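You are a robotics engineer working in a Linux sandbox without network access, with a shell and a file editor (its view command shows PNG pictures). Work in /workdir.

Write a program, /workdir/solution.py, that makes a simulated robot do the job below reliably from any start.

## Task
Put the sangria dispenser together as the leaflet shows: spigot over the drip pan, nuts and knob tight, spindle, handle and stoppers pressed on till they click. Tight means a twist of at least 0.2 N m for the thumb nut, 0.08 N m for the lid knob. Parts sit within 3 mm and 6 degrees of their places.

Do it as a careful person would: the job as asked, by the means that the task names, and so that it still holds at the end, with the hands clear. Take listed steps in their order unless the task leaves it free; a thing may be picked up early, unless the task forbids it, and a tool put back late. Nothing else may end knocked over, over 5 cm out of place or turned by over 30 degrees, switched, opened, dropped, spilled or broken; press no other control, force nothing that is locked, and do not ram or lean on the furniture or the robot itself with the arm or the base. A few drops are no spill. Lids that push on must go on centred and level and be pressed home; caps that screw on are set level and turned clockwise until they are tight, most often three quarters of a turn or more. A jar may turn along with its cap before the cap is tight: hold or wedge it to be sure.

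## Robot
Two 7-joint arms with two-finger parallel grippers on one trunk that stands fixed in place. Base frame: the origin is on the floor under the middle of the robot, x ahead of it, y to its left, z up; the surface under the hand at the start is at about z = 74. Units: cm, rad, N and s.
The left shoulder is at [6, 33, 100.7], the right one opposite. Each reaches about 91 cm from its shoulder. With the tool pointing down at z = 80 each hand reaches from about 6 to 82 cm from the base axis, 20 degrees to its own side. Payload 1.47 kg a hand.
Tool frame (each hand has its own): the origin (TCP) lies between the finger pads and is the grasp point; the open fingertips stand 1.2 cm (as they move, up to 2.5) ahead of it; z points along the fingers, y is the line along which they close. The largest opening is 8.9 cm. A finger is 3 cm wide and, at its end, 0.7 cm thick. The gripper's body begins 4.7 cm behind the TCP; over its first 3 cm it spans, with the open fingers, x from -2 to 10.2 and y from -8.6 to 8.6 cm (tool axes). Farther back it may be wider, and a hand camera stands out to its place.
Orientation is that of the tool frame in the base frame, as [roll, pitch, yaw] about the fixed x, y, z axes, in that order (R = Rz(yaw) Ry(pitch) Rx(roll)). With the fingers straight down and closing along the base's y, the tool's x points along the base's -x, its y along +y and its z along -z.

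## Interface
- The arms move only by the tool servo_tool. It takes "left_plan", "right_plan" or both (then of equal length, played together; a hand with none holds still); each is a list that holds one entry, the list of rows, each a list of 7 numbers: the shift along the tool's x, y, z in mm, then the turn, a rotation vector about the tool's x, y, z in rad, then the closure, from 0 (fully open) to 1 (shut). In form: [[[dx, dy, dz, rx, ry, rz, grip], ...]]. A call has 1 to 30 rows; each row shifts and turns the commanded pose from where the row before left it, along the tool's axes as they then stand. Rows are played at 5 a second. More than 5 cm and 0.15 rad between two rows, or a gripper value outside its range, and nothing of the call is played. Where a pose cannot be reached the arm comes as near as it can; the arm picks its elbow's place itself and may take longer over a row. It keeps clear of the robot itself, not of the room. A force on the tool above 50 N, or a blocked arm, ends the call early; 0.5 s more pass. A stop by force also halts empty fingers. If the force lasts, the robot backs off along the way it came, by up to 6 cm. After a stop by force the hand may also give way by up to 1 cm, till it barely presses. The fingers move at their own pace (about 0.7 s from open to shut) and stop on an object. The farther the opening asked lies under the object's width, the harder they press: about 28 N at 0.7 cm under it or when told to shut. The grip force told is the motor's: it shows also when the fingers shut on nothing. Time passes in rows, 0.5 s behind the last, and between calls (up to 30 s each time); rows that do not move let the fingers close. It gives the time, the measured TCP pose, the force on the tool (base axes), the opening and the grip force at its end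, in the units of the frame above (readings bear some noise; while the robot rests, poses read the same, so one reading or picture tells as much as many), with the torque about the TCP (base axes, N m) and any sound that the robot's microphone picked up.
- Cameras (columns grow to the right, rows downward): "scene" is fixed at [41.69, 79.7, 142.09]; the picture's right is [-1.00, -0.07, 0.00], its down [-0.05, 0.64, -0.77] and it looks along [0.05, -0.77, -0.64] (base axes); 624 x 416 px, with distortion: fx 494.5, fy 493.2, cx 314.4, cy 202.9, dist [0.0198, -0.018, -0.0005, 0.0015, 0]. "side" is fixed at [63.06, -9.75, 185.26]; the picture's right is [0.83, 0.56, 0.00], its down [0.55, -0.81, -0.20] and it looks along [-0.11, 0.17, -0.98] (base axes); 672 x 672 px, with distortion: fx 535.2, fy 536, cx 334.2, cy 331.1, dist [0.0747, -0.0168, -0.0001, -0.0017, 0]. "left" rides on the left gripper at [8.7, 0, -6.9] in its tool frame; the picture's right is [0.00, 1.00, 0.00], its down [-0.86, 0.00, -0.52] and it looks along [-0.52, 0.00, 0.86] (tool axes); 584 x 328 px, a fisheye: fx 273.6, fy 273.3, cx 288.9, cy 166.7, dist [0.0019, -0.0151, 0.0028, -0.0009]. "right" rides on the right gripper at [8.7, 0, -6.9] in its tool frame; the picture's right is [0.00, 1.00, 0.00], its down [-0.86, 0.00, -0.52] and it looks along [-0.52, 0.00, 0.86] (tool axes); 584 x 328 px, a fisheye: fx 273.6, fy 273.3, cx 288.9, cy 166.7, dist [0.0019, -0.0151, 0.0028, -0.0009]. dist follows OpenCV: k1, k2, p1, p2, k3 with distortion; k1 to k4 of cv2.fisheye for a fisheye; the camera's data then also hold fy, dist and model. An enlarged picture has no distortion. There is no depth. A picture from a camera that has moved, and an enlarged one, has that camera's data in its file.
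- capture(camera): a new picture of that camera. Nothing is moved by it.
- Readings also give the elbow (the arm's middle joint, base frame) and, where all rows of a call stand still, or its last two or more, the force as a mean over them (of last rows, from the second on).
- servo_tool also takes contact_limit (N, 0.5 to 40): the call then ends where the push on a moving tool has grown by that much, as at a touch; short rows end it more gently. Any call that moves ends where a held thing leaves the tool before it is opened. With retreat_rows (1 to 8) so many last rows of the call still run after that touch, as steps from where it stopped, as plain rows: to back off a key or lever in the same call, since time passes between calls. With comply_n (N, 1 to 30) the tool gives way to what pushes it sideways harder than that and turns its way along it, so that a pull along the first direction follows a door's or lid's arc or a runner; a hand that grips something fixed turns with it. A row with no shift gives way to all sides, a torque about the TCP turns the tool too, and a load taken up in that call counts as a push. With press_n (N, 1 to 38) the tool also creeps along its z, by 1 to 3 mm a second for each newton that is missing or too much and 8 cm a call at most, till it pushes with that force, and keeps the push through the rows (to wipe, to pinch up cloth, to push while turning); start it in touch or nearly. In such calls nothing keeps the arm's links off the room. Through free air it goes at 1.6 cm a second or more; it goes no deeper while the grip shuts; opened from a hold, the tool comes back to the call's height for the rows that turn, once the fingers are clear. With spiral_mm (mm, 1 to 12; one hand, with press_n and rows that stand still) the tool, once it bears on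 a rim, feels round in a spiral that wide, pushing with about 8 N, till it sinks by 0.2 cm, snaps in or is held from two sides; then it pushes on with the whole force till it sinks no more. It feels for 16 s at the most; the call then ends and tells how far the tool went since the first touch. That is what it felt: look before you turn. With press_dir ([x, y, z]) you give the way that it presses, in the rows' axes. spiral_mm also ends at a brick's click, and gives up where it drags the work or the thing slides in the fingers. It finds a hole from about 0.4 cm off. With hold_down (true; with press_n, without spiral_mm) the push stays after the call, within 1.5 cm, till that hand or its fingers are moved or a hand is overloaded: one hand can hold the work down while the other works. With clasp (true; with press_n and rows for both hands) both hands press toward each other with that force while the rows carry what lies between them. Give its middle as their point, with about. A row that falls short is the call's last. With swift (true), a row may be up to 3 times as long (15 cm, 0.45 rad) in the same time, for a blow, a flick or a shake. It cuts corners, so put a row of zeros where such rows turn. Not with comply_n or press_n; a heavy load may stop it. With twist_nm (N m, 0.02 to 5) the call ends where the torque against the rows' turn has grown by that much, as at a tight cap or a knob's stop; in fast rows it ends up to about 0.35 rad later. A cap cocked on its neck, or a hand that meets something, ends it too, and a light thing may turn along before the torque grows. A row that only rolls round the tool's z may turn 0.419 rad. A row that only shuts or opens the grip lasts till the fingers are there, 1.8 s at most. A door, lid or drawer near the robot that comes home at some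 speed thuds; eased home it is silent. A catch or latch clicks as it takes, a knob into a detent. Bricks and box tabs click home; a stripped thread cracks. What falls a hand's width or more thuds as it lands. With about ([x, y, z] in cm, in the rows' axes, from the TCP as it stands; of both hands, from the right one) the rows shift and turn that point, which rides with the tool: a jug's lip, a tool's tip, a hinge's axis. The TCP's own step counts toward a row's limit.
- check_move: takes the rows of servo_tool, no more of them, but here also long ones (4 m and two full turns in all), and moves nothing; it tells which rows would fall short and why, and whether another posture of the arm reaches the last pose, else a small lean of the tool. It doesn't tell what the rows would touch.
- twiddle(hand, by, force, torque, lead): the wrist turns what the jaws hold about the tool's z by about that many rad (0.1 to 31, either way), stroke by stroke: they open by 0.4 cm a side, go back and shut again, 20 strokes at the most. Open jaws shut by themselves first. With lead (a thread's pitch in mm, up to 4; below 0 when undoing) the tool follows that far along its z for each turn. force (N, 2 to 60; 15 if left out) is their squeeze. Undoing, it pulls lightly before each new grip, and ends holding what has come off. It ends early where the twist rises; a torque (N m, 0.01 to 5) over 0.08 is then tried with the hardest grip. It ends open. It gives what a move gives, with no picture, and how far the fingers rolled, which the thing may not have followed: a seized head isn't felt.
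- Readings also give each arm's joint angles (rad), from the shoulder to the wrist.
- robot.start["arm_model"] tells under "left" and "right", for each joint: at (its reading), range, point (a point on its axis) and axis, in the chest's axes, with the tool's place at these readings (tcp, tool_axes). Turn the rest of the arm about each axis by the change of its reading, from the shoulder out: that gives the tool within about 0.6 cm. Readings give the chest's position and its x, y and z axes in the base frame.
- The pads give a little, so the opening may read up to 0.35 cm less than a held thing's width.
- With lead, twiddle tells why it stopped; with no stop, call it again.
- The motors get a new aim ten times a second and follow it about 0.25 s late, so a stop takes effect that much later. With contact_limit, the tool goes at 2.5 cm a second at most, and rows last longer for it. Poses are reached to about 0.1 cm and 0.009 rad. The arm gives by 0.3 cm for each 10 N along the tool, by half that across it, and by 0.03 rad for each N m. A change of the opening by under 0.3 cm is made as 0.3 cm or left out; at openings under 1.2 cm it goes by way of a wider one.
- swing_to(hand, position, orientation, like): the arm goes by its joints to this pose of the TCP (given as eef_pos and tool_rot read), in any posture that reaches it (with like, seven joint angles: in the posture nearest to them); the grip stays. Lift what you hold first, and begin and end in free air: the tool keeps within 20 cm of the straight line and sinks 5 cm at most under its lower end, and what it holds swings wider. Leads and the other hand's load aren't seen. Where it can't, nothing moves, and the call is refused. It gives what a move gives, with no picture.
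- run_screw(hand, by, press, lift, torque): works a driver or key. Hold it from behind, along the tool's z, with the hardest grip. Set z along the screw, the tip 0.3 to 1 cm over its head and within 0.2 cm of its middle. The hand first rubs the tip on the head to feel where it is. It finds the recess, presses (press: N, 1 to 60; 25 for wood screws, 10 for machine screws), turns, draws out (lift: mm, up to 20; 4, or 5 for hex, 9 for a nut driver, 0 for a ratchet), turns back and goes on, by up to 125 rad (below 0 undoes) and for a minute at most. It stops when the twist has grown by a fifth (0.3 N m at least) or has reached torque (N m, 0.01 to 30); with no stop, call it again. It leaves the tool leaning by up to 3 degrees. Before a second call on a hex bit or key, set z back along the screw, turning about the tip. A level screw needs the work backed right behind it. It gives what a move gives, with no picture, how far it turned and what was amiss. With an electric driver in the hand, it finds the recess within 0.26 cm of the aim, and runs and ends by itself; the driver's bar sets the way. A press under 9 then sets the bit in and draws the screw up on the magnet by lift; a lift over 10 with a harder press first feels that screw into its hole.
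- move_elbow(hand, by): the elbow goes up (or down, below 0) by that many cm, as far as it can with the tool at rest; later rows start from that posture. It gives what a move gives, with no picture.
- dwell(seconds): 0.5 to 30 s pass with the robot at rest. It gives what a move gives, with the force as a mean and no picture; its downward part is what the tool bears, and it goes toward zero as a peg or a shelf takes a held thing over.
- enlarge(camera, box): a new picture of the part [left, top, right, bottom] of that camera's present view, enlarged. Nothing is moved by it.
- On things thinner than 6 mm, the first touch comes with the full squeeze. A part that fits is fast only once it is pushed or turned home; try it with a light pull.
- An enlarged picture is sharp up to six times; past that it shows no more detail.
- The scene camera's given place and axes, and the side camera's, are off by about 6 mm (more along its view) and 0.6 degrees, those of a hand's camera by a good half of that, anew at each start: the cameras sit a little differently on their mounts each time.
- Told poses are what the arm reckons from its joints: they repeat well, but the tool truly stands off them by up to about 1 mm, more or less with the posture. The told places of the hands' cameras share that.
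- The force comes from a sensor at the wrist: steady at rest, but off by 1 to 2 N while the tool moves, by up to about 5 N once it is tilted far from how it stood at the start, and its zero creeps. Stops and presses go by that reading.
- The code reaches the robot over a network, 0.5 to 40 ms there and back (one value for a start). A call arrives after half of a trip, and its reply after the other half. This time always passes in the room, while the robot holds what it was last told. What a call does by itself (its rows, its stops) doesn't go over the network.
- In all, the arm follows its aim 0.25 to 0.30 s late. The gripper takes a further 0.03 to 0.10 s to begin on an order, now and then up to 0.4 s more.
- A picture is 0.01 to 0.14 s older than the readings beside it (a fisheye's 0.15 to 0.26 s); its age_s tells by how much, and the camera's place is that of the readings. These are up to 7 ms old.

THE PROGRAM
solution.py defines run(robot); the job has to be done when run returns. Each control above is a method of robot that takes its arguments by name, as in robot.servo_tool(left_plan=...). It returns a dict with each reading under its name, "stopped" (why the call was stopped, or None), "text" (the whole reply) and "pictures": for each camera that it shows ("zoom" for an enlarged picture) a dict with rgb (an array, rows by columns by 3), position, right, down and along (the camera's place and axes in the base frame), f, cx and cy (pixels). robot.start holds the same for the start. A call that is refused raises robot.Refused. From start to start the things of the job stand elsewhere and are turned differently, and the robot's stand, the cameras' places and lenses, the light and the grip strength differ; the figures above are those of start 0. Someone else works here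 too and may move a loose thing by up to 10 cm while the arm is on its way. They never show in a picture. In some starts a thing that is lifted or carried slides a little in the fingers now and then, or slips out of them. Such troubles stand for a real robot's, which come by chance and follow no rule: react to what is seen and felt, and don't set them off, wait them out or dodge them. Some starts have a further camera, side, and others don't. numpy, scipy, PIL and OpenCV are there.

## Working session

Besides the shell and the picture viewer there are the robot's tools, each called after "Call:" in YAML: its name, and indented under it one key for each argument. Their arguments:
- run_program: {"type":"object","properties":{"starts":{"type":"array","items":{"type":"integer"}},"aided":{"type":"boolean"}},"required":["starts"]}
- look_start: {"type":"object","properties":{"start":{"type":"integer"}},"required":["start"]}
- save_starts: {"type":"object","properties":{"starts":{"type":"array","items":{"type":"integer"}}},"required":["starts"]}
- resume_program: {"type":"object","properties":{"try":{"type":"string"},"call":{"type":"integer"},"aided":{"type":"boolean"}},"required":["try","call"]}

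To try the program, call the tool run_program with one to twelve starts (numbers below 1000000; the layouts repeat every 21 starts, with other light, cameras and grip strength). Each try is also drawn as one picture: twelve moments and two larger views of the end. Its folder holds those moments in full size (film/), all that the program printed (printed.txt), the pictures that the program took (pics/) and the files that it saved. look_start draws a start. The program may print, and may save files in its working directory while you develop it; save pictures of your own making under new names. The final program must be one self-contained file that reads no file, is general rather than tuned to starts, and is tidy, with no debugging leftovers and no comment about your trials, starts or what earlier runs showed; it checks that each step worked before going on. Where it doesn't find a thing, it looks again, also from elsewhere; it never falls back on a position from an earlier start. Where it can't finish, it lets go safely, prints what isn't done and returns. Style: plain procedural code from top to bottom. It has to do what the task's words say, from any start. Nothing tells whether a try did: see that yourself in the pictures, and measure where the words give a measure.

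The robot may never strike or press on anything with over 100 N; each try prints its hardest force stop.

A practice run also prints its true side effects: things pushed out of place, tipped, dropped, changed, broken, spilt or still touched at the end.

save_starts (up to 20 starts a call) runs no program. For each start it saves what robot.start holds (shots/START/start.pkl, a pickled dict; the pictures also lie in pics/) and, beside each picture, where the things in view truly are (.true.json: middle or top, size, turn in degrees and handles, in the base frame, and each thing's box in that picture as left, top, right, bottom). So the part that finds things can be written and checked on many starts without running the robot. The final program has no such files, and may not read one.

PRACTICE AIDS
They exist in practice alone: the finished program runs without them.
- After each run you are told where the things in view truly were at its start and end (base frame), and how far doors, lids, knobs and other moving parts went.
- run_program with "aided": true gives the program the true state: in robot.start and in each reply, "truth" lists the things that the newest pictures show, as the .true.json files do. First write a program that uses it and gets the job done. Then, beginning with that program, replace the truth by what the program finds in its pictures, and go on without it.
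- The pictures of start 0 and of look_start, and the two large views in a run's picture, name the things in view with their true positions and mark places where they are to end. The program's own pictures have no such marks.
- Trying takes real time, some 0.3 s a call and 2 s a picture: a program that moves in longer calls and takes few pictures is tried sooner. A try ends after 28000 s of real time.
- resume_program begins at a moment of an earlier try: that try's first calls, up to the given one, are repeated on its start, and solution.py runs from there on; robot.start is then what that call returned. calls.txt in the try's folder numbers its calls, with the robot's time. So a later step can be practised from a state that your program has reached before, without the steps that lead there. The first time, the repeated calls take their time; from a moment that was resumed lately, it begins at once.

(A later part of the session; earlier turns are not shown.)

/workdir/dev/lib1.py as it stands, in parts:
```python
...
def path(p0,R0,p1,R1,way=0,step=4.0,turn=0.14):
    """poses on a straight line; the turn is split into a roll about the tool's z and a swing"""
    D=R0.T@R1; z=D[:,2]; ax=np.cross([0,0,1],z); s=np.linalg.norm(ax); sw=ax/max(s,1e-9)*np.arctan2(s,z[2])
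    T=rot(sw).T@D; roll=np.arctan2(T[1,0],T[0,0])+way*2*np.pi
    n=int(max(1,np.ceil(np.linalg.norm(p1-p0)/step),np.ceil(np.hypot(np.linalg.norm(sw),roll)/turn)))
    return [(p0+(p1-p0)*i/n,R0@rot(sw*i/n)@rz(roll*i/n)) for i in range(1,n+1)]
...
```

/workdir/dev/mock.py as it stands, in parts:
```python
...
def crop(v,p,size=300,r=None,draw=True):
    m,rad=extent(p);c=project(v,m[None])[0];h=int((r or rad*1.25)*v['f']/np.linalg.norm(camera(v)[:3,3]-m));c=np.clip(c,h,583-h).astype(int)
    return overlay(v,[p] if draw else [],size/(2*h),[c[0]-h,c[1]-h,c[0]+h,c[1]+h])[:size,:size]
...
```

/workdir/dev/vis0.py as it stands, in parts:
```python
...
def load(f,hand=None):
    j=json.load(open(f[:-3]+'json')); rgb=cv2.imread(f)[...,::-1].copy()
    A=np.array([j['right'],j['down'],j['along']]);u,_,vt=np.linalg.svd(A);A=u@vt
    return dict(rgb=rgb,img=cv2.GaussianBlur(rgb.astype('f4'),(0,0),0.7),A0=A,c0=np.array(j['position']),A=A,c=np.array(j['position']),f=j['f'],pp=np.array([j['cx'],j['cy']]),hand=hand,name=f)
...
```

```bash
cd /workdir && awk 'NR>=470 && NR<=660' runs/037_start108/calls.txt | cut -c1-110 | grep -v "servo_tool" | tr '\n' ';' | cut -c1-5000; echo; grep -n "^def " src/g_survey.py src/d_vision.py src/i_skills.py | cut -c1-120
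```

```text
475 782.0 s dwell;476 782.0 s enlarge;478 785.9 s swing_to;479 786.9 s dwell;480 786.9 s enlarge;485 795.9 s swing_to;486 797.4 s swing_to;487 798.4 s dwell;488 798.4 s enlarge;489 798.6 s enlarge;547 898.4 s swing_to;548 899.7 s swing_to;549 902.1 s swing_to;550 904.3 s swing_to;551 905.3 s dwell;552 905.3 s enlarge;553 908.0 s swing_to;554 909.0 s dwell;555 909.0 s enlarge;557 913.0 s swing_to;558 914.1 s dwell;559 914.1 s enlarge;565 924.8 s swing_to;566 925.9 s dwell;567 925.9 s enlarge;568 926.1 s enlarge;574 935.3 s swing_to;575 936.3 s dwell;576 936.3 s enlarge;577 938.1 s swing_to;578 939.2 s dwell;579 939.2 s enlarge;581 944.5 s swing_to;582 945.5 s dwell;583 945.5 s enlarge;588 956.0 s swing_to;589 956.8 s swing_to;590 957.8 s dwell;591 957.8 s enlarge;597 966.3 s dwell;598 966.3 s enlarge;599 968.1 s swing_to;600 969.2 s dwell;601 969.2 s enlarge;602 971.5 s swing_to;603 972.5 s dwell;604 972.5 s enlarge;606 977.3 s swing_to;607 978.3 s dwell;608 978.3 s enlarge;609 980.3 s swing_to;610 982.2 s swing_to;611 984.4 s swing_to;612 985.5 s dwell;613 985.5 s enlarge;614 987.6 s swing_to;615 988.6 s dwell;616 988.6 s enlarge;617 991.9 s swing_to;618 993.0 s dwell;619 993.0 s enlarge;620 997.4 s swing_to;621 998.4 s dwell;622 998.5 s enlarge;623 1000.3 s swing_to;624 1001.3 s dwell;625 1001.3 s enlarge;626 1003.5 s swing_to;627 1004.5 s dwell;628 1004.5 s enlarge;629 1010.2 s swing_to;630 1011.2 s dwell;631 1011.2 s enlarge;632 1013.0 s swing_to;633 1014.0 s dwell;634 1014.0 s enlarge;635 1016.1 s swing_to;636 1017.1 s dwell;637 1017.1 s enlarge;638 1025.4 s swing_to;639 1026.4 s dwell;640 1026.4 s enlarge;641 1029.0 s swing_to;642 1030.0 s dwell;643 1030.1 s enlarge;644 1032.5 s swing_to;645 1033.5 s dwell;646 1033.5 s enlarge;647 1039.5 s swing_to;648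 1040.5 s dwell;649 1040.5 s enlarge;650 1040.5 s enlarge;651 1044.6 s swing_to;652 1045.6 s dwell;653 1045.6 s enlarge;654 1045.6 s enlarge;655 1048.0 s swing_to;656 1049.0 s dwell;657 1049.0 s enlarge;658 1049.0 s enlarge;659 1050.6 s swing_to;660 1051.6 s dwell;

src/g_survey.py:9:def named(kind):
src/g_survey.py:13:def table_area(point=None, reach=0.0):
src/g_survey.py:22:def overview(aside=0):
src/g_survey.py:33:def find_fixture(kind, views, area):
src/g_survey.py:40:def survey(aside):
src/g_survey.py:71:def find_parts():
src/g_survey.py:84:def possible_rests(kind, area):
src/g_survey.py:92:def evidence(part, quality, views, others):
src/g_survey.py:98:def mouth_up(part, views):
src/g_survey.py:111:def recognise(part, views, area, rests):
src/g_survey.py:138:def confirm(part, pose, rests=None):
src/g_survey.py:151:def locate(part, views=None):
src/d_vision.py:5:def make_view(hand, picture):
src/d_vision.py:14:def camera(view):
src/d_vision.py:19:def project(view, points):
src/d_vision.py:24:def sample(image, pixels):
src/d_vision.py:29:def in_picture(view, pixels, border=4):
src/d_vision.py:33:def in_sight(points, eye, solids):
src/d_vision.py:41:def shown_edges(parts, view, others):
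src/d_vision.py:56:def edge_normals(view, points, ways):
src/d_vision.py:62:def edge_profiles(view, pixels, normals, reach):
src/d_vision.py:74:def edge_slopes(view, points, normals, pivot):
src/d_vision.py:83:def fit(parts, views, others, spread, pivot=None):
src/d_vision.py:131:def calibrate(base, views):
src/d_vision.py:164:def silhouette(view, solids):
src/d_vision.py:177:def ramp(value, low, high):
src/d_vision.py:181:def colour_map(view, colour):
src/d_vision.py:201:def plan_view(views, height, grid, colour):
src/d_vision.py:221:def candidates(kind, rest, views, area, count):
src/d_vision.py:271:def paint_known(views, parts, tops):
src/d_vision.py:286:def can_rest(part, others):
src/d_vision.py:297:def loose_spread(part, reach):
src/d_vision.py:303:def search(kind, views, others, area, rests=None, close=False):
src/i_skills.py:9:def look_at(hand, part):
src/i_skills.py:16:def refit(part, views, spread, pivot=None, enough=SEEN, guess=(0, 0, 0)):
src/i_skills.py:26:def refit_loose(part, views):
src/i_skills.py:34:def refit_host(goal, views):
src/i_skills.py:44:def study(hand, goal):
src/i_skills.py:54:def grab(job):
src/i_skills.py:85:def loosen(hand):
src/i_skills.py:91:def let_go(hand):
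src/i_skills.py:97:def aim(hand, goal):
src/i_skills.py:124:def height_over(part, goal):
src/i_skills.py:128:def push_down(hand, force):
src/i_skills.py:133:def sink(hand, part, goal):
src/i_skills.py:143:def likeliest_way(hand, point, felt):
src/i_skills.py:157:def feel_way(hand, part, goal, over):
src/i_skills.py:187:def descend(hand, depth, force):
src/i_skills.py:192:def feel_wall(hand, way, reach):
src/i_skills.py:200:def tuck(job):
src/i_skills.py:223:def lower(job):
src/i_skills.py:239:def arm_clear(job):
src/i_skills.py:248:def put(job):
src/i_skills.py:262:def mount(part, goal):
src/i_skills.py:269:def dismount(part):
src/i_skills.py:275:def keep_grate(hand):
src/i_skills.py:283:def set_down(hand):
src/i_skills.py:311:def judge(part, goal, views):
src/i_skills.py:343:def inspect(part, goal, hand=None):
src/i_skills.py:357:def free_roll(hand, part, way):
src/i_skills.py:365:def roll(hand, angle, pace, **options):
src/i_skills.py:372:def regrip(hand, part, seat, width, back):
src/i_skills.py:383:def screw(hand, part, goal):
src/i_skills.py:415:def touches(hand, points, edge, solids, other_arm=None):
src/i_skills.py:425:def top_of(part):
src/i_skills.py:429:def plan_press(part):
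src/i_skills.py:445:def rub_in(part, goal, reach):
src/i_skills.py:467:def press_home(goal):
```

```bash
cd /workdir && python - <<'E'
from PIL import Image, ImageDraw
ims=[]
for s in range(103,115):
    im=Image.open(f'runs/037_start{s}/film.png').convert('RGB')
    import glob
    f=sorted(glob.glob(f'runs/037_start{s}/film/*.png'))[-1]
    im=Image.open(f).convert('RGB')
    print(s,f,im.size)
    w,h=im.size
    im=im.crop((int(w*.28),int(h*.08),int(w*.72),int(h*.72))).resize((400,388),Image.LANCZOS)
    ImageDraw.Draw(im).text((4,4),str(s),fill=(255,255,0))
    ims.append(im)
W=Image.new('RGB',(1600,388*3))
for i,im in enumerate(ims): W.paste(im,((i%4)*400,(i//4)*388))
W.save('tmp/ends_037.png')
E
```

```text
103 runs/037_start103/film/11_1815s.png (640, 400)
104 runs/037_start104/film/11_1523s.png (640, 400)
105 runs/037_start105/film/11_1608s.png (640, 400)
106 runs/037_start106/film/11_1643s.png (640, 400)
107 runs/037_start107/film/11_1616s.png (640, 400)
108 runs/037_start108/film/11_2229s.png (640, 400)
109 runs/037_start109/film/11_1533s.png (640, 400)
110 runs/037_start110/film/11_1596s.png (640, 400)
111 runs/037_start111/film/11_1716s.png (640, 400)
112 runs/037_start112/film/11_1876s.png (640, 400)
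113 runs/037_start113/film/11_1466s.png (640, 400)
114 runs/037_start114/film/11_1578s.png (640, 400)
```

View /workdir/tmp/ends_037.png

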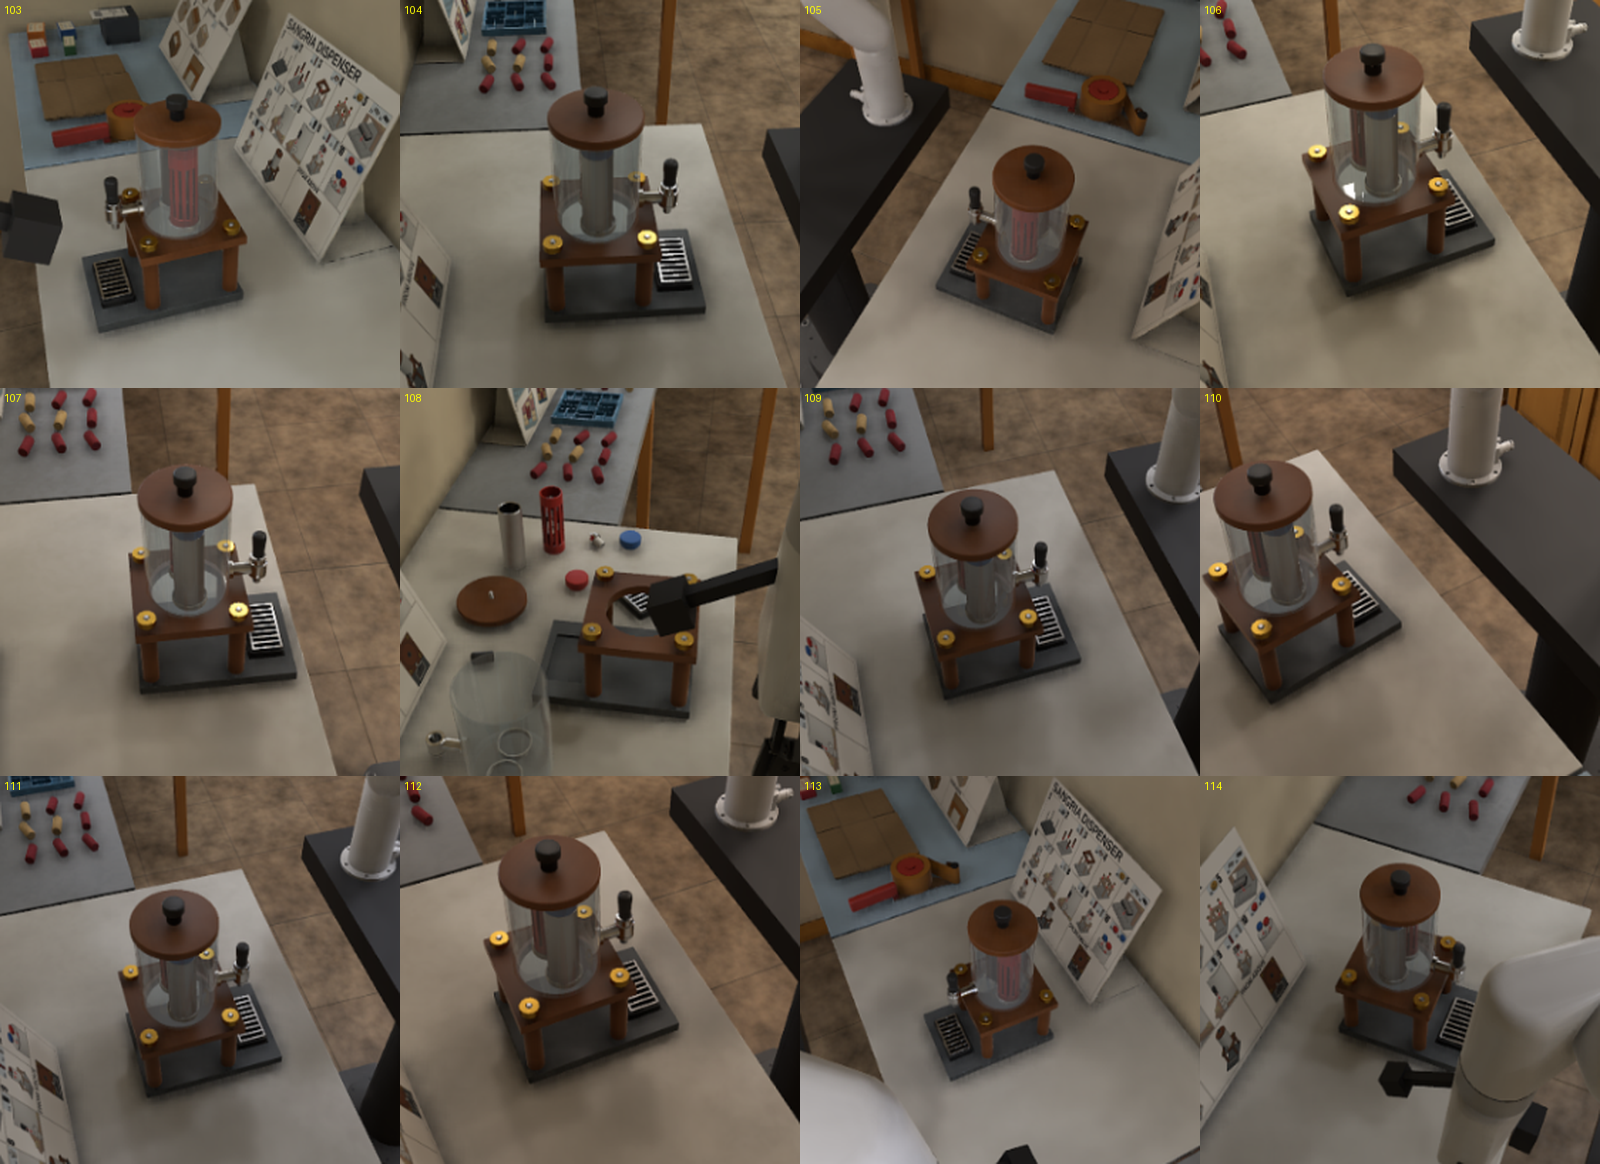

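```bash
cd /workdir && sed -n '9,53p;305,356p' src/i_skills.py; sed -n '84,185p' src/g_survey.py; sed -n '83,130p' src/d_vision.py; grep -n "SEEN *=" src/*.py; cat runs/037_start108/pics/598_zoom.json
```

```text
def look_at(hand, part):
    """Views that show as much of a part as the hand's camera can from where it is."""
    middle, radius = extent(part)
    sideways = radius * tool_pose(hand)[:3, 1]
    return [look(hand, middle + share * sideways, radius + 2) for share in ((0,) if radius < 8.5 else (-0.5, 0.5))]


def refit(part, views, spread, pivot=None, enough=SEEN, guess=(0, 0, 0)):
    """Corrects the pose of a part and of what is on it, if some views show enough of it. Gives the share shown."""
    members = [new_part(member["kind"], shifted(member["pose"], guess)) for member in family(part)]
    pose, quality = fit(members, views, known_parts(*family(part)), spread, pivot)
    log("refit", part["kind"], round(quality, 2), quality > enough, (pose - part["pose"])[:3, 3], rotvec(pose @ inverse(part["pose"])))  # DEV
    if quality > enough:
        move_part(part, pose)
    return quality


def refit_loose(part, views):
    """Corrects the pose of a part on the table. Tells whether the views show it there, and what is on it."""
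    quality = refit(part, views, loose_spread(part, 0.3))
    if quality < 0.55:
        quality = max(quality, refit(part, views, loose_spread(part, 0.7), enough=max(quality + 0.05, 0.45)))
    return quality > SEEN and all(refit(member, views, loose_spread(member, 0.1)) > SEEN for member in family(part)[1:])


def refit_host(goal, views):
    """Corrects the pose of the part that is to take another one. Flat views correct it only across their sight."""
    host, seat = goal["on"], goal_pose(goal)[:3, 3]
    sight = min((unit(seat - camera(view)[:3, 3]) for view in views), key=lambda way: way[2])
    spread = [0.3, 0.3, 0, 0, 0, 0.03 * bool(KINDS[host["kind"]]["fold"])] if sight[2] < -0.5 else [0, 0.15, 0, 0, 0, 0]
    if refit(host, views, spread, frame(seat, (0, 0, np.arctan2(sight[1], sight[0])))) < SEEN and not host["on"]:
        host["lost"] = True
        raise Trouble(f"the {host['kind']} is not where it was")


def study(hand, goal):
    """Looks at a narrow place from two sides, as it may not show well behind the part that goes there."""
    host, mouth = goal["on"], goal_pose(goal)[:3, 3] + goal["entry"] * UP
    views = look_around(mouth, extent(new_part(goal["kind"], STANDING))[1] + 2, 2, [hand], family(host))
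    if views and host["on"]:
        refit_host(goal, views)
    elif views and not recognise(host, views, table_area(mouth, 2), [STANDING]):
        raise Trouble(f"the {host['kind']} is not where it was")


            let_go(hand)
            part["lost"] = True
            return
    raise Trouble(f"there is no room to set the {part['kind']} down")


def judge(part, goal, views):
    """Notes what some views show of a part at its goal: that it is in place, sits askew or too high, or is not there."""
    part["on"] = goal["part"] = None
    move_part(part, goal_pose(goal))
    refit_host(goal, views)
    move_part(part, goal_pose(goal))
    spread = [0.12, 0.12, 0.7, 0, 0, 0.06 * bool(KINDS[part["kind"]]["fold"])]
    if part["kind"] in TRAY:
        spread = [0.3, 0.3, 0.5, 0.06, 0.1, 0.04]
    quality = refit(part, views, spread, goal_pose(goal))
    for height in (goal["entry"], goal["entry"] / 2) if part["kind"] == "shelf" else ():
        perched = new_part(part["kind"], shifted(goal_pose(goal), height * UP))
        pose, better = fit([perched], views, known_parts(*family(part)), [0.7, 0.7, 0.7, 0.1, 0.1, 0.1])
        log("perched?", height, better, pose[:3, 3] - goal_pose(goal)[:3, 3], rotvec(inverse(goal_pose(goal)) @ pose))  # DEV
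        if better > quality + 0.15:
            move_part(part, pose)
            quality = better
    rise, askew = height_over(part, goal), np.abs(rotvec(inverse(goal_pose(goal)) @ part["pose"])).max()
    log("check", part["kind"], round(quality, 2), rise, askew)  # DEV
    enough = SEEN if goal["click"] or goal["twist"] else 0.4
    too_low = 0.36 if part["kind"] in TRAY else max(0.6, 0.15 * length_of(part["kind"]))
    part["lost"] = quality < enough or rise < -too_low
    proud = min(0.3 * goal["entry"], 0.5) + goal["short"] * bool(goal["click"])
    if not part["lost"] and not goal["twist"] and rise < proud and askew < 0.07:
        mount(part, goal)
    if not part["lost"] and goal["twist"]:
        flipped = new_part(part["kind"], goal_pose(goal) @ inverted(length_of(part["kind"])))
        pose, better = fit([flipped], views, known_parts(part), spread)
        log("inverted?", better, pose[:3, 3] - goal_pose(goal)[:3, 3])  # DEV
        move_part(part, pose if better > quality else part["pose"])


def inspect(part, goal, hand=None):
    """Sees whether a part is in its place: from where a hand is, and in case of doubt from two more sides."""
    middle, radius = extent(new_part(part["kind"], goal_pose(goal)))
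    goal["part"] = None
    if hand and part["kind"] not in TRAY:
        judge(part, goal, look_at(hand, part) + [look(hand, middle, 12)])
    if goal["part"] is None:
        move_part(part, goal_pose(goal))
        part["lost"] = False
        judge(part, goal, look_around(middle, radius + 4, 2, seen=[*family(part), goal["on"]]))


# ---------------------------------------------------------------- screwing and pressing

def possible_rests(kind, area):
    """The ways in which a part may have come to rest within an area: on the table, or on a flat part."""
    near = [part for part in known_parts() if part["kind"] in FLAT
            and np.linalg.norm(np.clip(part["pose"][:2, 3], area[0::2], area[1::2]) - part["pose"][:2, 3]) < extent(part)[1]]
    heights = {0.0} | {round(part["pose"][2, 3] + FLAT[part["kind"]] - TABLE, 1) for part in near}
    return [shifted(rest, height * UP) for height in sorted(heights) for rest in rests_of(kind)]


def evidence(part, quality, views, others):
    """How strongly some views speak for a pose: by the edges that they show, and against by those they don't."""
    return (quality - 0.4) * sum(len(shown_edges([part], view, others)[0])
                                 * np.linalg.norm((camera(view) - part["pose"])[:3, 3]) for view in views)


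def mouth_up(part, views):
    """Whether the top of a tube is its open end. The other end is a plain disc, with no step inside its rim."""
    votes = 0.0
    for view in views:
        for end in (1, -1):
            rings = apply(part["pose"], [at_height(outline(disc(0, 0, radius)), length_of(part["kind"]) * (end > 0))
                                         for radius in (1.5, 2.03)])
            facing = end * part["pose"][:3, 2] @ unit(camera(view)[:3, 3] - rings[0, 0])
            step = np.median(np.abs(np.diff(sample(view["log"], project(view, rings)).mean(2), axis=0)))
            votes += end * facing * (facing > 0.15) * np.clip(step / 0.2 - 1, -1, 1)
    return votes >= 0


def recognise(part, views, area, rests):
    """Notes the pose of a part if some close views show it within an area. Tells whether they do."""
    kind, others, best = part["kind"], known_parts(*family(part)), 0
    part["lost"] = True
    for merit, pose, quality in search(kind, views, others, area, rests, close=True)[:6] if views else []:
        if pose[2, 2] < 0.9 and extent(part)[1] > 4:
            free = fit([new_part(kind, pose)], views, others, [0.4, 0.4, 0.6, 0.1, 0.1, 0.05])
            pose, quality = free if free[1] > quality + 0.04 else (pose, quality)
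            pose = shifted(pose, max(TABLE - lowest([new_part(kind, pose)]), 0) * UP)
        if len(family(part)) > 1:
            members = [new_part(member["kind"], pose @ inverse(part["pose"]) @ member["pose"]) for member in family(part)]
            whole, better = fit(members, views, others, loose_spread(part, 0.3))
            if better > quality > 0:
                pose, quality, merit = whole, better, merit * better / quality
        weight = evidence(new_part(kind, pose), quality, views, others)
        log("match", kind, pose[:3, 3], pose[:3, 2], round(float(merit), 2), round(quality, 2), round(weight / 25))  # DEV
        if merit > 0.25 and quality > 0.42 and weight > best:
            fold = KINDS[kind]["fold"] or 1
            poses = [pose @ spin(2 * np.pi * i / fold) for i in range(fold)]
            move_part(part, max(poses, key=lambda pose: pose[:3, 0] @ part["pose"][:3, 0]))
            part["lost"], best = False, weight
    if not part["lost"] and kind in ("ice tube", "basket") and len(rests) > 1 and not mouth_up(part, views):
        move_part(part, part["pose"] @ inverted(length_of(kind)))
    log("confirm", kind, not part["lost"], part["pose"][:3, 3], part["pose"][:3, 2])  # DEV
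    return not part["lost"]


def confirm(part, pose, rests=None):
    """Looks closely at a likely place of a part. Tells whether it is there."""
    middle, radius = extent(new_part(part["kind"], pose))
    part["lost"] = True
    state["parts"].append(new_part(part["kind"], pose))
    try:
        views = look_around(middle, radius + 3, 2 if rests else 3, seen=state["parts"][-1:])
    finally:
        state["parts"].pop()
    area = table_area(middle, 4 if abs(pose[2, 2]) > 0.9 else max(4, radius))
    return recognise(part, views, area, rests or possible_rests(part["kind"], area))


def locate(part, views=None):
    """Finds a loose part: in the views at hand or around its last place, then anywhere on the table."""
    kind, last = part["kind"], extent(part)[0]
    part["lost"] = True
    tried = []
    for attempt in range(3):
        area, rests = table_area(), None
        if attempt == 0 and views:
            shown, rests = views, rests_of(kind)[:1]
        elif attempt == 0:
            shown, area = look_around(np.r_[last[:2], TABLE + 2], 16, 3), table_area(last, 16)
        elif attempt == 1:
            shown = overview()
        else:
            shown = [view for x in np.linspace(*area[:2], 5)[1::2] for y in np.linspace(*area[2:], 7)[1::2]
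                     for view in look_around(np.array([x, y, TABLE]), 20, 1)]
        found = search(kind, shown, known_parts(*family(part)), area, rests or possible_rests(kind, area)) if shown else []
        log("search", kind, attempt, [(np.round(f[1][:3, 3], 1).tolist(), round(f[1][2, 2], 1), round(float(f[0]), 2), round(f[2], 2)) for f in found[:4]])  # DEV
        count = len(tried) + 3
        for _, pose, _ in found:
            middle = extent(new_part(kind, pose))[0]
            if len(tried) < count and all(np.linalg.norm(middle - place) > 3 for place in tried):
                if confirm(part, pose, rests):
                    return
                tried.append(middle)
    raise Trouble(f"the {kind} is not to be found")
def fit(parts, views, others, spread, pivot=None):
    """Moves some parts as one till their edges meet those in the views.

    Gives the first one's pose and the share of the edges that do. spread tells how far the parts may be off,
    as a shift and a turn in the pivot's axes.
    """
    pose = parts[0]["pose"]
    pivot = frame(extent(parts[0])[0]) if pivot is None else pivot
    spread = np.asarray(spread) + 1e-6
    total = np.zeros(6)
    random = np.random.default_rng(0)
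    for number, scatter in enumerate((1.5, 0.7, 0.3, 0.1, 0, 0, 0)):
        if number % 2 == 0:
            anew = [new_part(part["kind"], pose @ inverse(parts[0]["pose"]) @ part["pose"]) for part in parts]
            visible = [(view, *shown_edges(anew, view, others)) for view in views]
            if sum(len(entry[1]) for entry in visible) >= 15:
                moved, shown = anew, [entry for entry in visible if len(entry[1])]
            elif number == 0:
                return pose, 0.0
        since = pose @ inverse(moved[0]["pose"])
        placed = [(view, apply(since, points), ways @ since[:3, :3].T) for view, points, ways in shown]
        placed = [(view, points, *edge_normals(view, points, ways)) for view, points, ways in placed]
        slopes = np.vstack([edge_slopes(view, points, normals, pivot) for view, points, _, normals in placed])
        trials = random.uniform(-scatter, scatter, (1200 if scatter else 1, 6)) * spread
        trials[0] = 0
        moves = trials @ slopes.T
        reach = int(np.clip(np.percentile(np.abs(moves[:50]), 99), 3, 70))
        profiles = [edge_profiles(view, pixels, normals, reach) for view, _, pixels, normals in placed]
        strength, place = (np.vstack([profile[i] for profile in profiles]) for i in (0, 1))
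        rows = np.arange(len(strength))
        if scatter:
            blur = max(2.0, reach / 5)
            merit = ndimage.gaussian_filter1d(ndimage.maximum_filter1d(strength, int(blur) * 2 + 1), blur / 2)
            merit = merit[rows, np.clip(np.rint(2 * (moves + reach)).astype(int), 0, 4 * reach)].mean(1)
            step = trials[np.argmax(merit - 0.005 * (((total + trials) / spread) ** 2).sum(1))]
        else:
            best = np.argmax(strength * np.exp(-0.5 * (place / 2.5) ** 2), axis=1)
            weight, miss, step = strength[rows, best], place[rows, best], np.zeros(6)
            for _ in range(6):
                trust = weight / (1 + ((miss - slopes @ step) / 1.5) ** 2) ** 2
                step = np.linalg.solve(slopes.T @ (slopes * trust[:, None]) + np.diag(4 / spread ** 2),
                                       slopes.T @ (trust * miss) - 4 * total / spread ** 2)
        total += step
        pose = pivot @ frame(step[:3], step[3:]) @ inverse(pivot) @ pose
        pivot = pivot @ frame(step[:3])
    return pose, float(np.mean(weight * np.exp(-0.5 * ((miss - slopes @ step) / 1.2) ** 2))) / FAINT.get(parts[0]["kind"], 1)


src/i_skills.py:5:SEEN = 0.3  # the share of a part's edges that a picture has to showcat: runs/037_start108/pics/598_zoom.json: No such file or directory
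```

```bash
cd /workdir && python - <<'E'
from PIL import Image, ImageDraw
ns=[576,579,583,591,598,601,604,608,613,616,619,622]
W=Image.new('RGB',(1600,3*330))
for i,n in enumerate(ns):
    im=Image.open(f'runs/037_start108/pics/{n}_zoom.png').convert('RGB'); print(n,im.size)
    im.thumbnail((400,330))
    ImageDraw.Draw(im).text((4,4),str(n),fill=(255,255,0))
    W.paste(im,((i%4)*400,(i//4)*330))
W.save('tmp/g108.png')
E
sed -n 570,612p runs/037_start108/calls.txt | tr '\n' ';'
```

```text
570 928.5 s servo_tool;571 931.5 s servo_tool;572 932.5 s servo_tool;573 933.8 s servo_tool;574 935.3 s swing_to;575 936.3 s dwell;576 936.3 s enlarge;577 938.1 s swing_to;578 939.2 s dwell;579 939.2 s enlarge;580 942.0 s servo_tool;581 944.5 s swing_to;582 945.5 s dwell;583 945.5 s enlarge;584 948.8 s servo_tool;585 950.3 s servo_tool;586 952.0 s servo_tool;587 954.1 s servo_tool;588 956.0 s swing_to;589 956.8 s swing_to;590 957.8 s dwell;591 957.8 s enlarge;592 958.7 s servo_tool;593 960.7 s servo_tool;594 963.2 s servo_tool;595 964.2 s servo_tool;596 965.3 s servo_tool;597 966.3 s dwell;598 966.3 s enlarge;599 968.1 s swing_to;600 969.2 s dwell;601 969.2 s enlarge;602 971.5 s swing_to;603 972.5 s dwell;604 972.5 s enlarge;605 974.9 s servo_tool;606 977.3 s swing_to;607 978.3 s dwell;608 978.3 s enlarge;609 980.3 s swing_to;610 982.2 s swing_to;611 984.4 s swing_to;612 985.5 s dwell;Traceback (most recent call last):
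  File "<stdin>", line 5, in <module>
    fp = builtins.open(filename, "rb")
FileNotFoundError: [Errno 2] No such file or directory: 'runs/037_start108/pics/576_zoom.png'
```

View /workdir/tmp/g108.png

```text
The path /workdir/tmp/g108.png does not exist. Please provide a valid path.
```

```bash
cd /workdir && python - <<'E'
from PIL import Image, ImageDraw
import glob,os
al=sorted(int(os.path.basename(f).split('_')[0]) for f in glob.glob('runs/037_start108/pics/*_zoom.png'))
ns=[n for n in al if 545<=n<=625]; print(ns)
ns=ns[:20]
W=Image.new('RGB',(1600,4*320))
for i,n in enumerate(ns):
    im=Image.open(f'runs/037_start108/pics/{n}_zoom.png').convert('RGB')
    im.thumbnail((320,320))
    ImageDraw.Draw(im).text((4,4),str(n),fill=(255,255,0))
    W.paste(im,((i%5)*320,(i//5)*320))
W.save('tmp/g108.png')
E
cat runs/037_start108/pics/$(ls runs/037_start108/pics | grep json | grep ^59 | head -1); echo; sed -n '5,13p' src/d_vision.py; cat dev/mock.py | head -60; grep -n "def look\b" -A22 src/*.py | cut -d- -f3-; sed -n '41,55p;62,73p' src/d_vision.py; grep -n "FAINT *=\|TRAY *=" src/*.py; grep -n '"grate"' src/c_parts.py
```

```text
[597, 600, 605, 613, 614, 622, 625]
{"position": [37.67, -16.59, 107.92], "right": [-0.7099, 0.7043, -0.0004], "down": [0.7014, 0.7071, 0.0895], "along": [0.0634, 0.0633, -0.996], "f": 1251.7, "cx": 291.2, "cy": 568.4, "age_s": 0.212}
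def make_view(hand, picture):
    axes = Rotation.from_matrix(np.array([picture[k] for k in ("right", "down", "along")]).T).as_matrix()
    told = frame(picture["position"])
    told[:3, :3] = axes
    rgb = cv2.GaussianBlur(np.asarray(picture["rgb"], np.float32), (0, 0), 0.8)
    return dict(hand=hand, told=told, rgb=rgb, log=np.log(rgb + 25), f=picture["f"],
                centre=np.array([picture["cx"], picture["cy"]]), blinds=[])


exec(open('/workdir/dev/off.py').read())
def log(*a):
    if VERBOSE: print(*a)
def trace(*a): pass
def dump(*a): pass
VERBOSE=False
class Mock:
    class Refused(Exception): pass
    def __init__(s,n):
        s.start=pickle.load(open(f'/workdir/shots/{n%21%20}/start.pkl','rb'));s.r={k:v for k,v in s.start.items() if k!='pictures'};s.swings=0
    def put(s,h,q):
        T=links(h,q)[1];s.r[h+'_joint angles']=list(q);s.r[h+'_eef_pos']=list(T[:3,3]);s.r[h+'_tool_rot']=list(Rotation.from_matrix(T[:3,:3]).as_euler('xyz'))
    def swing_to(s,hand,position,orientation,like):
        s.r['clock']+=0.7+np.abs(np.array(like)-s.r[hand+'_joint angles']).max()/0.89;s.put(hand,np.array(like));s.swings+=1;return dict(s.r)
    def dwell(s,seconds): return dict(s.r)
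def boot(n):
    robot=Mock(n);state.clear();state.update(robot=robot,read=dict(robot.start));read_arms(robot.start)
    for hand, y in zip(HANDS, (48, -48)):
        state[hand]["home"] = solve(hand, shifted(pointing(0, 0.1), [30, y, 114]))[0][0]
    return robot
def restore(f,n):
    robot=Mock(n);state.clear();state.update(pickle.load(open(f,'rb')));state['robot']=robot;robot.r=dict(state['read']);[p.setdefault('awkward',False) for p in state['parts']];return robot
def shots(run):
    """call number -> view, from a run's trace"""
    out={};fs=sorted(glob.glob(run+'/pics/*_zoom.png'),key=lambda f:int(os.path.basename(f).split('_')[0]))
    n=sum(l.split()[2]=='enlar' for l in open(run+'/trace.txt'));fs=fs[-n:]
    for l in open(run+'/trace.txt'):
        t=l.split()
        if t[2]=='enlar':
            f=fs[len(out)]
            out[int(t[0])]=(f,'left' if t[3]=='l' else 'right',float(l.split(' w')[-1].split()[0]))
    return out
def confirms(run,kind):
    sh=shots(run);res=[]
    for l in open(run+'/log.txt'):
        if ' confirm '+kind in l:
            c=int(l.split()[0].split('/')[1]);res.append([loadv(*sh[k]) for k in sorted(k for k in sh if k<=c)[-2:]])
    return res
def crop(v,p,size=300,r=None,draw=True):
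    m,rad=extent(p);c=project(v,m[None])[0];h=int((r or rad*1.25)*v['f']/np.linalg.norm(camera(v)[:3,3]-m));c=np.clip(c,h,583-h).astype(int)
    return overlay(v,[p] if draw else [],size/(2*h),[c[0]-h,c[1]-h,c[0]+h,c[1]+h])[:size,:size]
def runof(n): return f'runs/013_start{n}' if n in (0,1,3,6,7,8,9) else f'runs/018_start{n}' if n in (14,16,17,18,19) else f'runs/015_start{n}'
def survey_views(n,count=16):
    sh=shots(runof(n));return [loadv(*sh[k]) for k in sorted(sh)[:count]]
src/f_move.py:221:def look(hand, point, radius):
    """An enlarged view of what lies around a point, from where the hand is."""
    if "zoom" not in state["read"].get("pictures", ()):
        call("dwell", seconds=0.5)
    lens = state[hand]["lens"]
    local = apply(inverse(tool_pose(hand) @ CAMERA), point)
    pixel = [lens["cx"], lens["cy"]] + lens["f"] * np.arccos(unit(local)[2]) * unit(local[:2])
    half = int(np.clip(lens["f"] * np.arctan(radius / np.linalg.norm(local)), 50, 150))
    pixel = np.clip(np.rint(pixel), half, np.array(lens["rgb"].shape[1::-1]) - half)
    return snap(hand, np.r_[pixel - half, pixel + half])


def viewpoints(hand, point, far, seen):
    """Postures that have a point in clear sight from so far away, best first, with their costs and tool poses."""
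    leans = np.repeat([-0.1, 0.2, 0.45, 0.7, 0.95, 1.2], 16)
    tools = np.array([pointing(i * np.pi / 8, lean) for i, lean in enumerate(leans)])
    sight = (tools @ CAMERA @ frame(turn=(0.2, 0, 0)))[:, :3, 2]
    tools = shifted(tools, point - far * sight - (tools @ CAMERA)[:, :3, 3])
    joints, room = solve(hand, tools)
    solids = solids_of(known_parts(*seen, *carried(hand)))
    rays = point - sight[:, None] * np.linspace(3, far, 30)[:, None]
    cost = np.arccos(-sight[:, 2]) + 0.08 * np.abs(joints - reading(hand, "joint angles")).max(1)
    cost += 2 * (1 - distance(rays, solids, 2.0).min(1) / 2)
def shown_edges(parts, view, others):
    """The edge points of some parts that a view can show, and their directions."""
    eye = camera(view)[:3, 3]
    points, ways = [], []
    for part in parts:
        spacing = 5 * np.linalg.norm(eye - part["pose"][:3, 3]) / view["f"]
        own = edges(part["kind"], apply(inverse(part["pose"]), eye), spacing)
        points.append(apply(part["pose"], own[0]))
        ways.append(own[1] @ part["pose"][:3, :3].T)
    points, ways = np.vstack(points), np.vstack(ways)
    seen = in_picture(view, project(view, points))
    seen[seen] = in_sight(points[seen], eye, solids_of(parts + others, ["solids"]) + view["blinds"])
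    return points[seen], ways[seen]


def edge_profiles(view, pixels, normals, reach):
    """Searches across each edge point: the strength of the edges met, by half pixels, and their exact places."""
    steps = np.arange(-2 * reach - 3, 2 * reach + 4) / 2
    line = pixels[:, None] + steps[:, None] * normals[:, None]
    shade = sum(sample(view["log"], line + k * normals[:, None, ::-1] * [-1, 1]) for k in (-2, 0, 2)) / 3
    slope = np.linalg.norm(shade[:, 4:] - shade[:, :-4], axis=2) / 2
    before, here, after = slope[:, :-2], slope[:, 1:-1], slope[:, 2:]
    strength = ((here >= before) & (here > after)) * here ** 2 / (here ** 2 + 0.02 ** 2)
    place = steps[3:-3] + 0.25 * np.clip((before - after) / np.minimum(before - 2 * here + after, -1e-6), -1, 1)
    return strength * in_picture(view, line[:, 3:-3], 2), place


src/c_parts.py:28:FAINT = dict(knob=0.8, jar=0.88, nut=0.9, spindle=0.9)  # how well their edges show, against other parts'
src/i_skills.py:6:TRAY = ("pan", "grate")  # these have play in their places and may sit at a slant
57:    "grate": dict(solids=[slab(0, 1.6, 2.4, 4.6)],
```

View /workdir/tmp/g108.png

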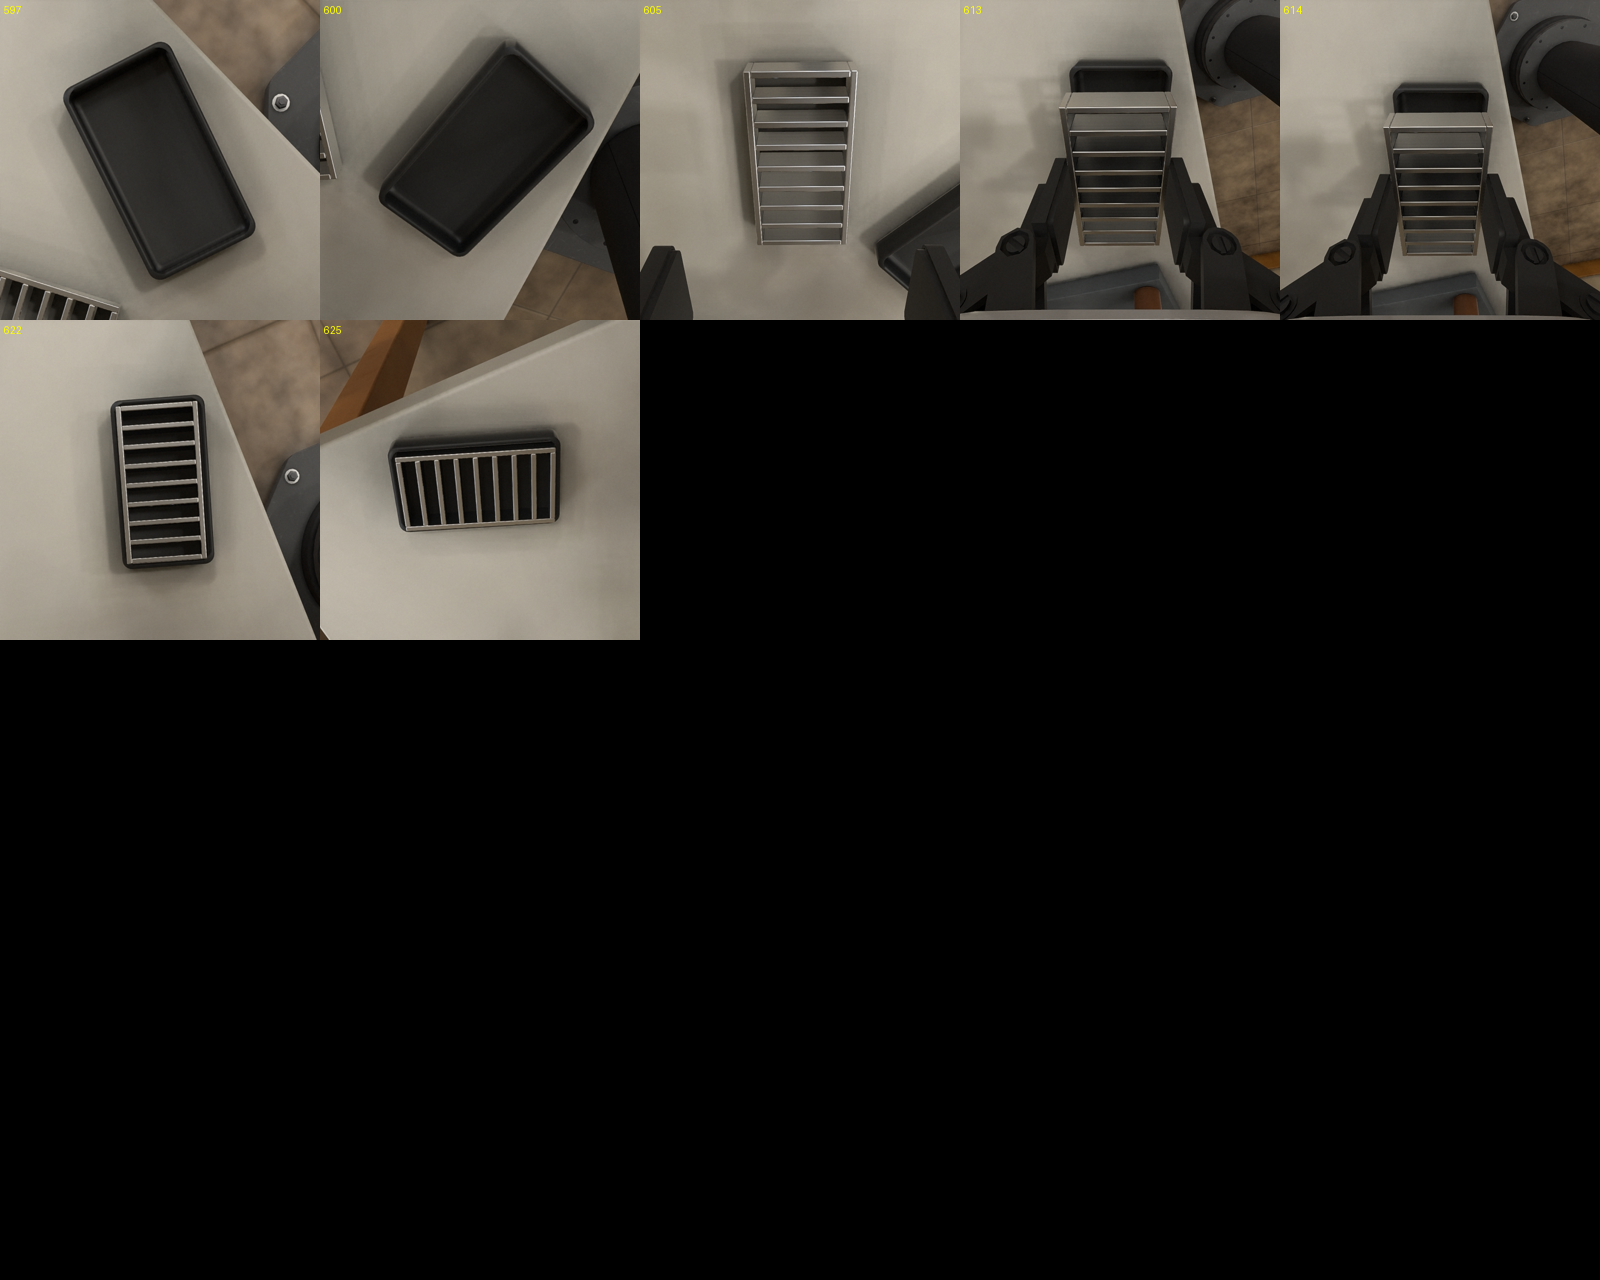

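```bash
cd /workdir && python - <<'E'
from PIL import Image, ImageDraw
import glob,os,json
al=sorted(int(os.path.basename(f).split('_')[0]) for f in glob.glob('runs/037_start108/pics/*_zoom.png'))
en=[l.split() for l in open('runs/037_start108/calls.txt') if 'enlarge' in l]
print(len(al),len(en))
m=dict(zip(al[::-1],en[::-1]))
ns=[n for n in al if n>=622][:25]
W=Image.new('RGB',(1600,5*320))
for i,n in enumerate(ns):
    im=Image.open(f'runs/037_start108/pics/{n}_zoom.png').convert('RGB')
    im.thumbnail((320,320))
    j=json.load(open(f'runs/037_start108/pics/{n}_zoom.json'))
    print(n,m[n][:2],j['position'])
    ImageDraw.Draw(im).text((4,4),f"{n} call {m[n][0]}",fill=(255,255,0))
    W.paste(im,((i%5)*320,(i//5)*320))
W.save('tmp/g108.png')
E
grep -n "def loadv" -A10 dev/off.py; sed -n '14,18p' src/d_vision.py
```

```text
344 344
622 ['576', '936.3'] [36.58, -15.61, 111.49]
625 ['579', '939.2'] [20.61, -13.3, 108.15]
629 ['583', '945.5'] [32.28, -27.62, 91.31]
637 ['591', '957.8'] [53.73, -18.21, 86.36]
645 ['598', '966.3'] [53.64, -18.09, 91.47]
648 ['601', '969.2'] [45.25, -9.61, 107.91]
651 ['604', '972.5'] [61.61, -12.12, 104.99]
655 ['608', '978.3'] [30.7, -27.1, 92.33]
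660 ['613', '985.5'] [31.75, -22.72, 120.76]
663 ['616', '988.6'] [48.82, -5.72, 116.68]
666 ['619', '993.0'] [53.37, -37.55, 112.99]
669 ['622', '998.5'] [51.65, -16.24, 110.93]
672 ['625', '1001.3'] [34.63, -9.13, 107.83]
675 ['628', '1004.5'] [40.65, -33.03, 104.91]
678 ['631', '1011.2'] [43.8, -9.61, 110.93]
682 ['634', '1014.0'] [34.74, -24.32, 104.92]
685 ['637', '1017.1'] [27.57, -6.13, 107.86]
688 ['640', '1026.4'] [36.26, -31.84, 109.04]
691 ['643', '1030.1'] [19.19, -24.76, 106.07]
694 ['646', '1033.5'] [25.33, -48.66, 103.15]
697 ['649', '1040.5'] [54.02, 22.01, 125.74]
698 ['650', '1040.5'] [54.02, 22.01, 125.74]
701 ['653', '1045.6'] [54.04, -22.06, 125.77]
702 ['654', '1045.6'] [54.04, -22.06, 125.77]
705 ['657', '1049.0'] [58.31, 21.97, 128.54]
10:def loadv(f,hand=None,w=8.87):
11-    j=json.load(open(f[:-3]+'json'));j['rgb']=cv2.imread(f)[...,::-1].copy()
12-    v=make_view(hand or ('left' if j['position'][1]>0 else 'right'),j);v['name']=f;v['blinds']=finger_solids(v['told']@inverse(CAMERA),w);v['raw']=j['rgb'];v['known']=np.zeros(j['rgb'].shape[:2],'f4');return v
13-def init(n): read_arms(pickle.load(open(f'/workdir/shots/{n%21}/start.pkl','rb')))
14-def overlay(v,parts,scale=1,box=None,others=None,gamma=0.75):
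15-    im=(255*(v['raw'][...,::-1]/255.)**gamma).astype(np.uint8);o=np.zeros(2)
16-    if box is not None: im=im[box[1]:box[3],box[0]:box[2]];o=np.array(box[:2])
17-    im=cv2.resize(im,None,fx=scale,fy=scale,interpolation=cv2.INTER_CUBIC if scale>1 else cv2.INTER_AREA)
18-    for p in parts:
19-        X,_=shown_edges([p],v,[q for q in (parts if others is None else others) if q is not p])
20-        if len(X):
def camera(view):
    mount = state[view["hand"]]["mount"]
    return view["told"] @ frame(mount[:3], mount[3:])
```

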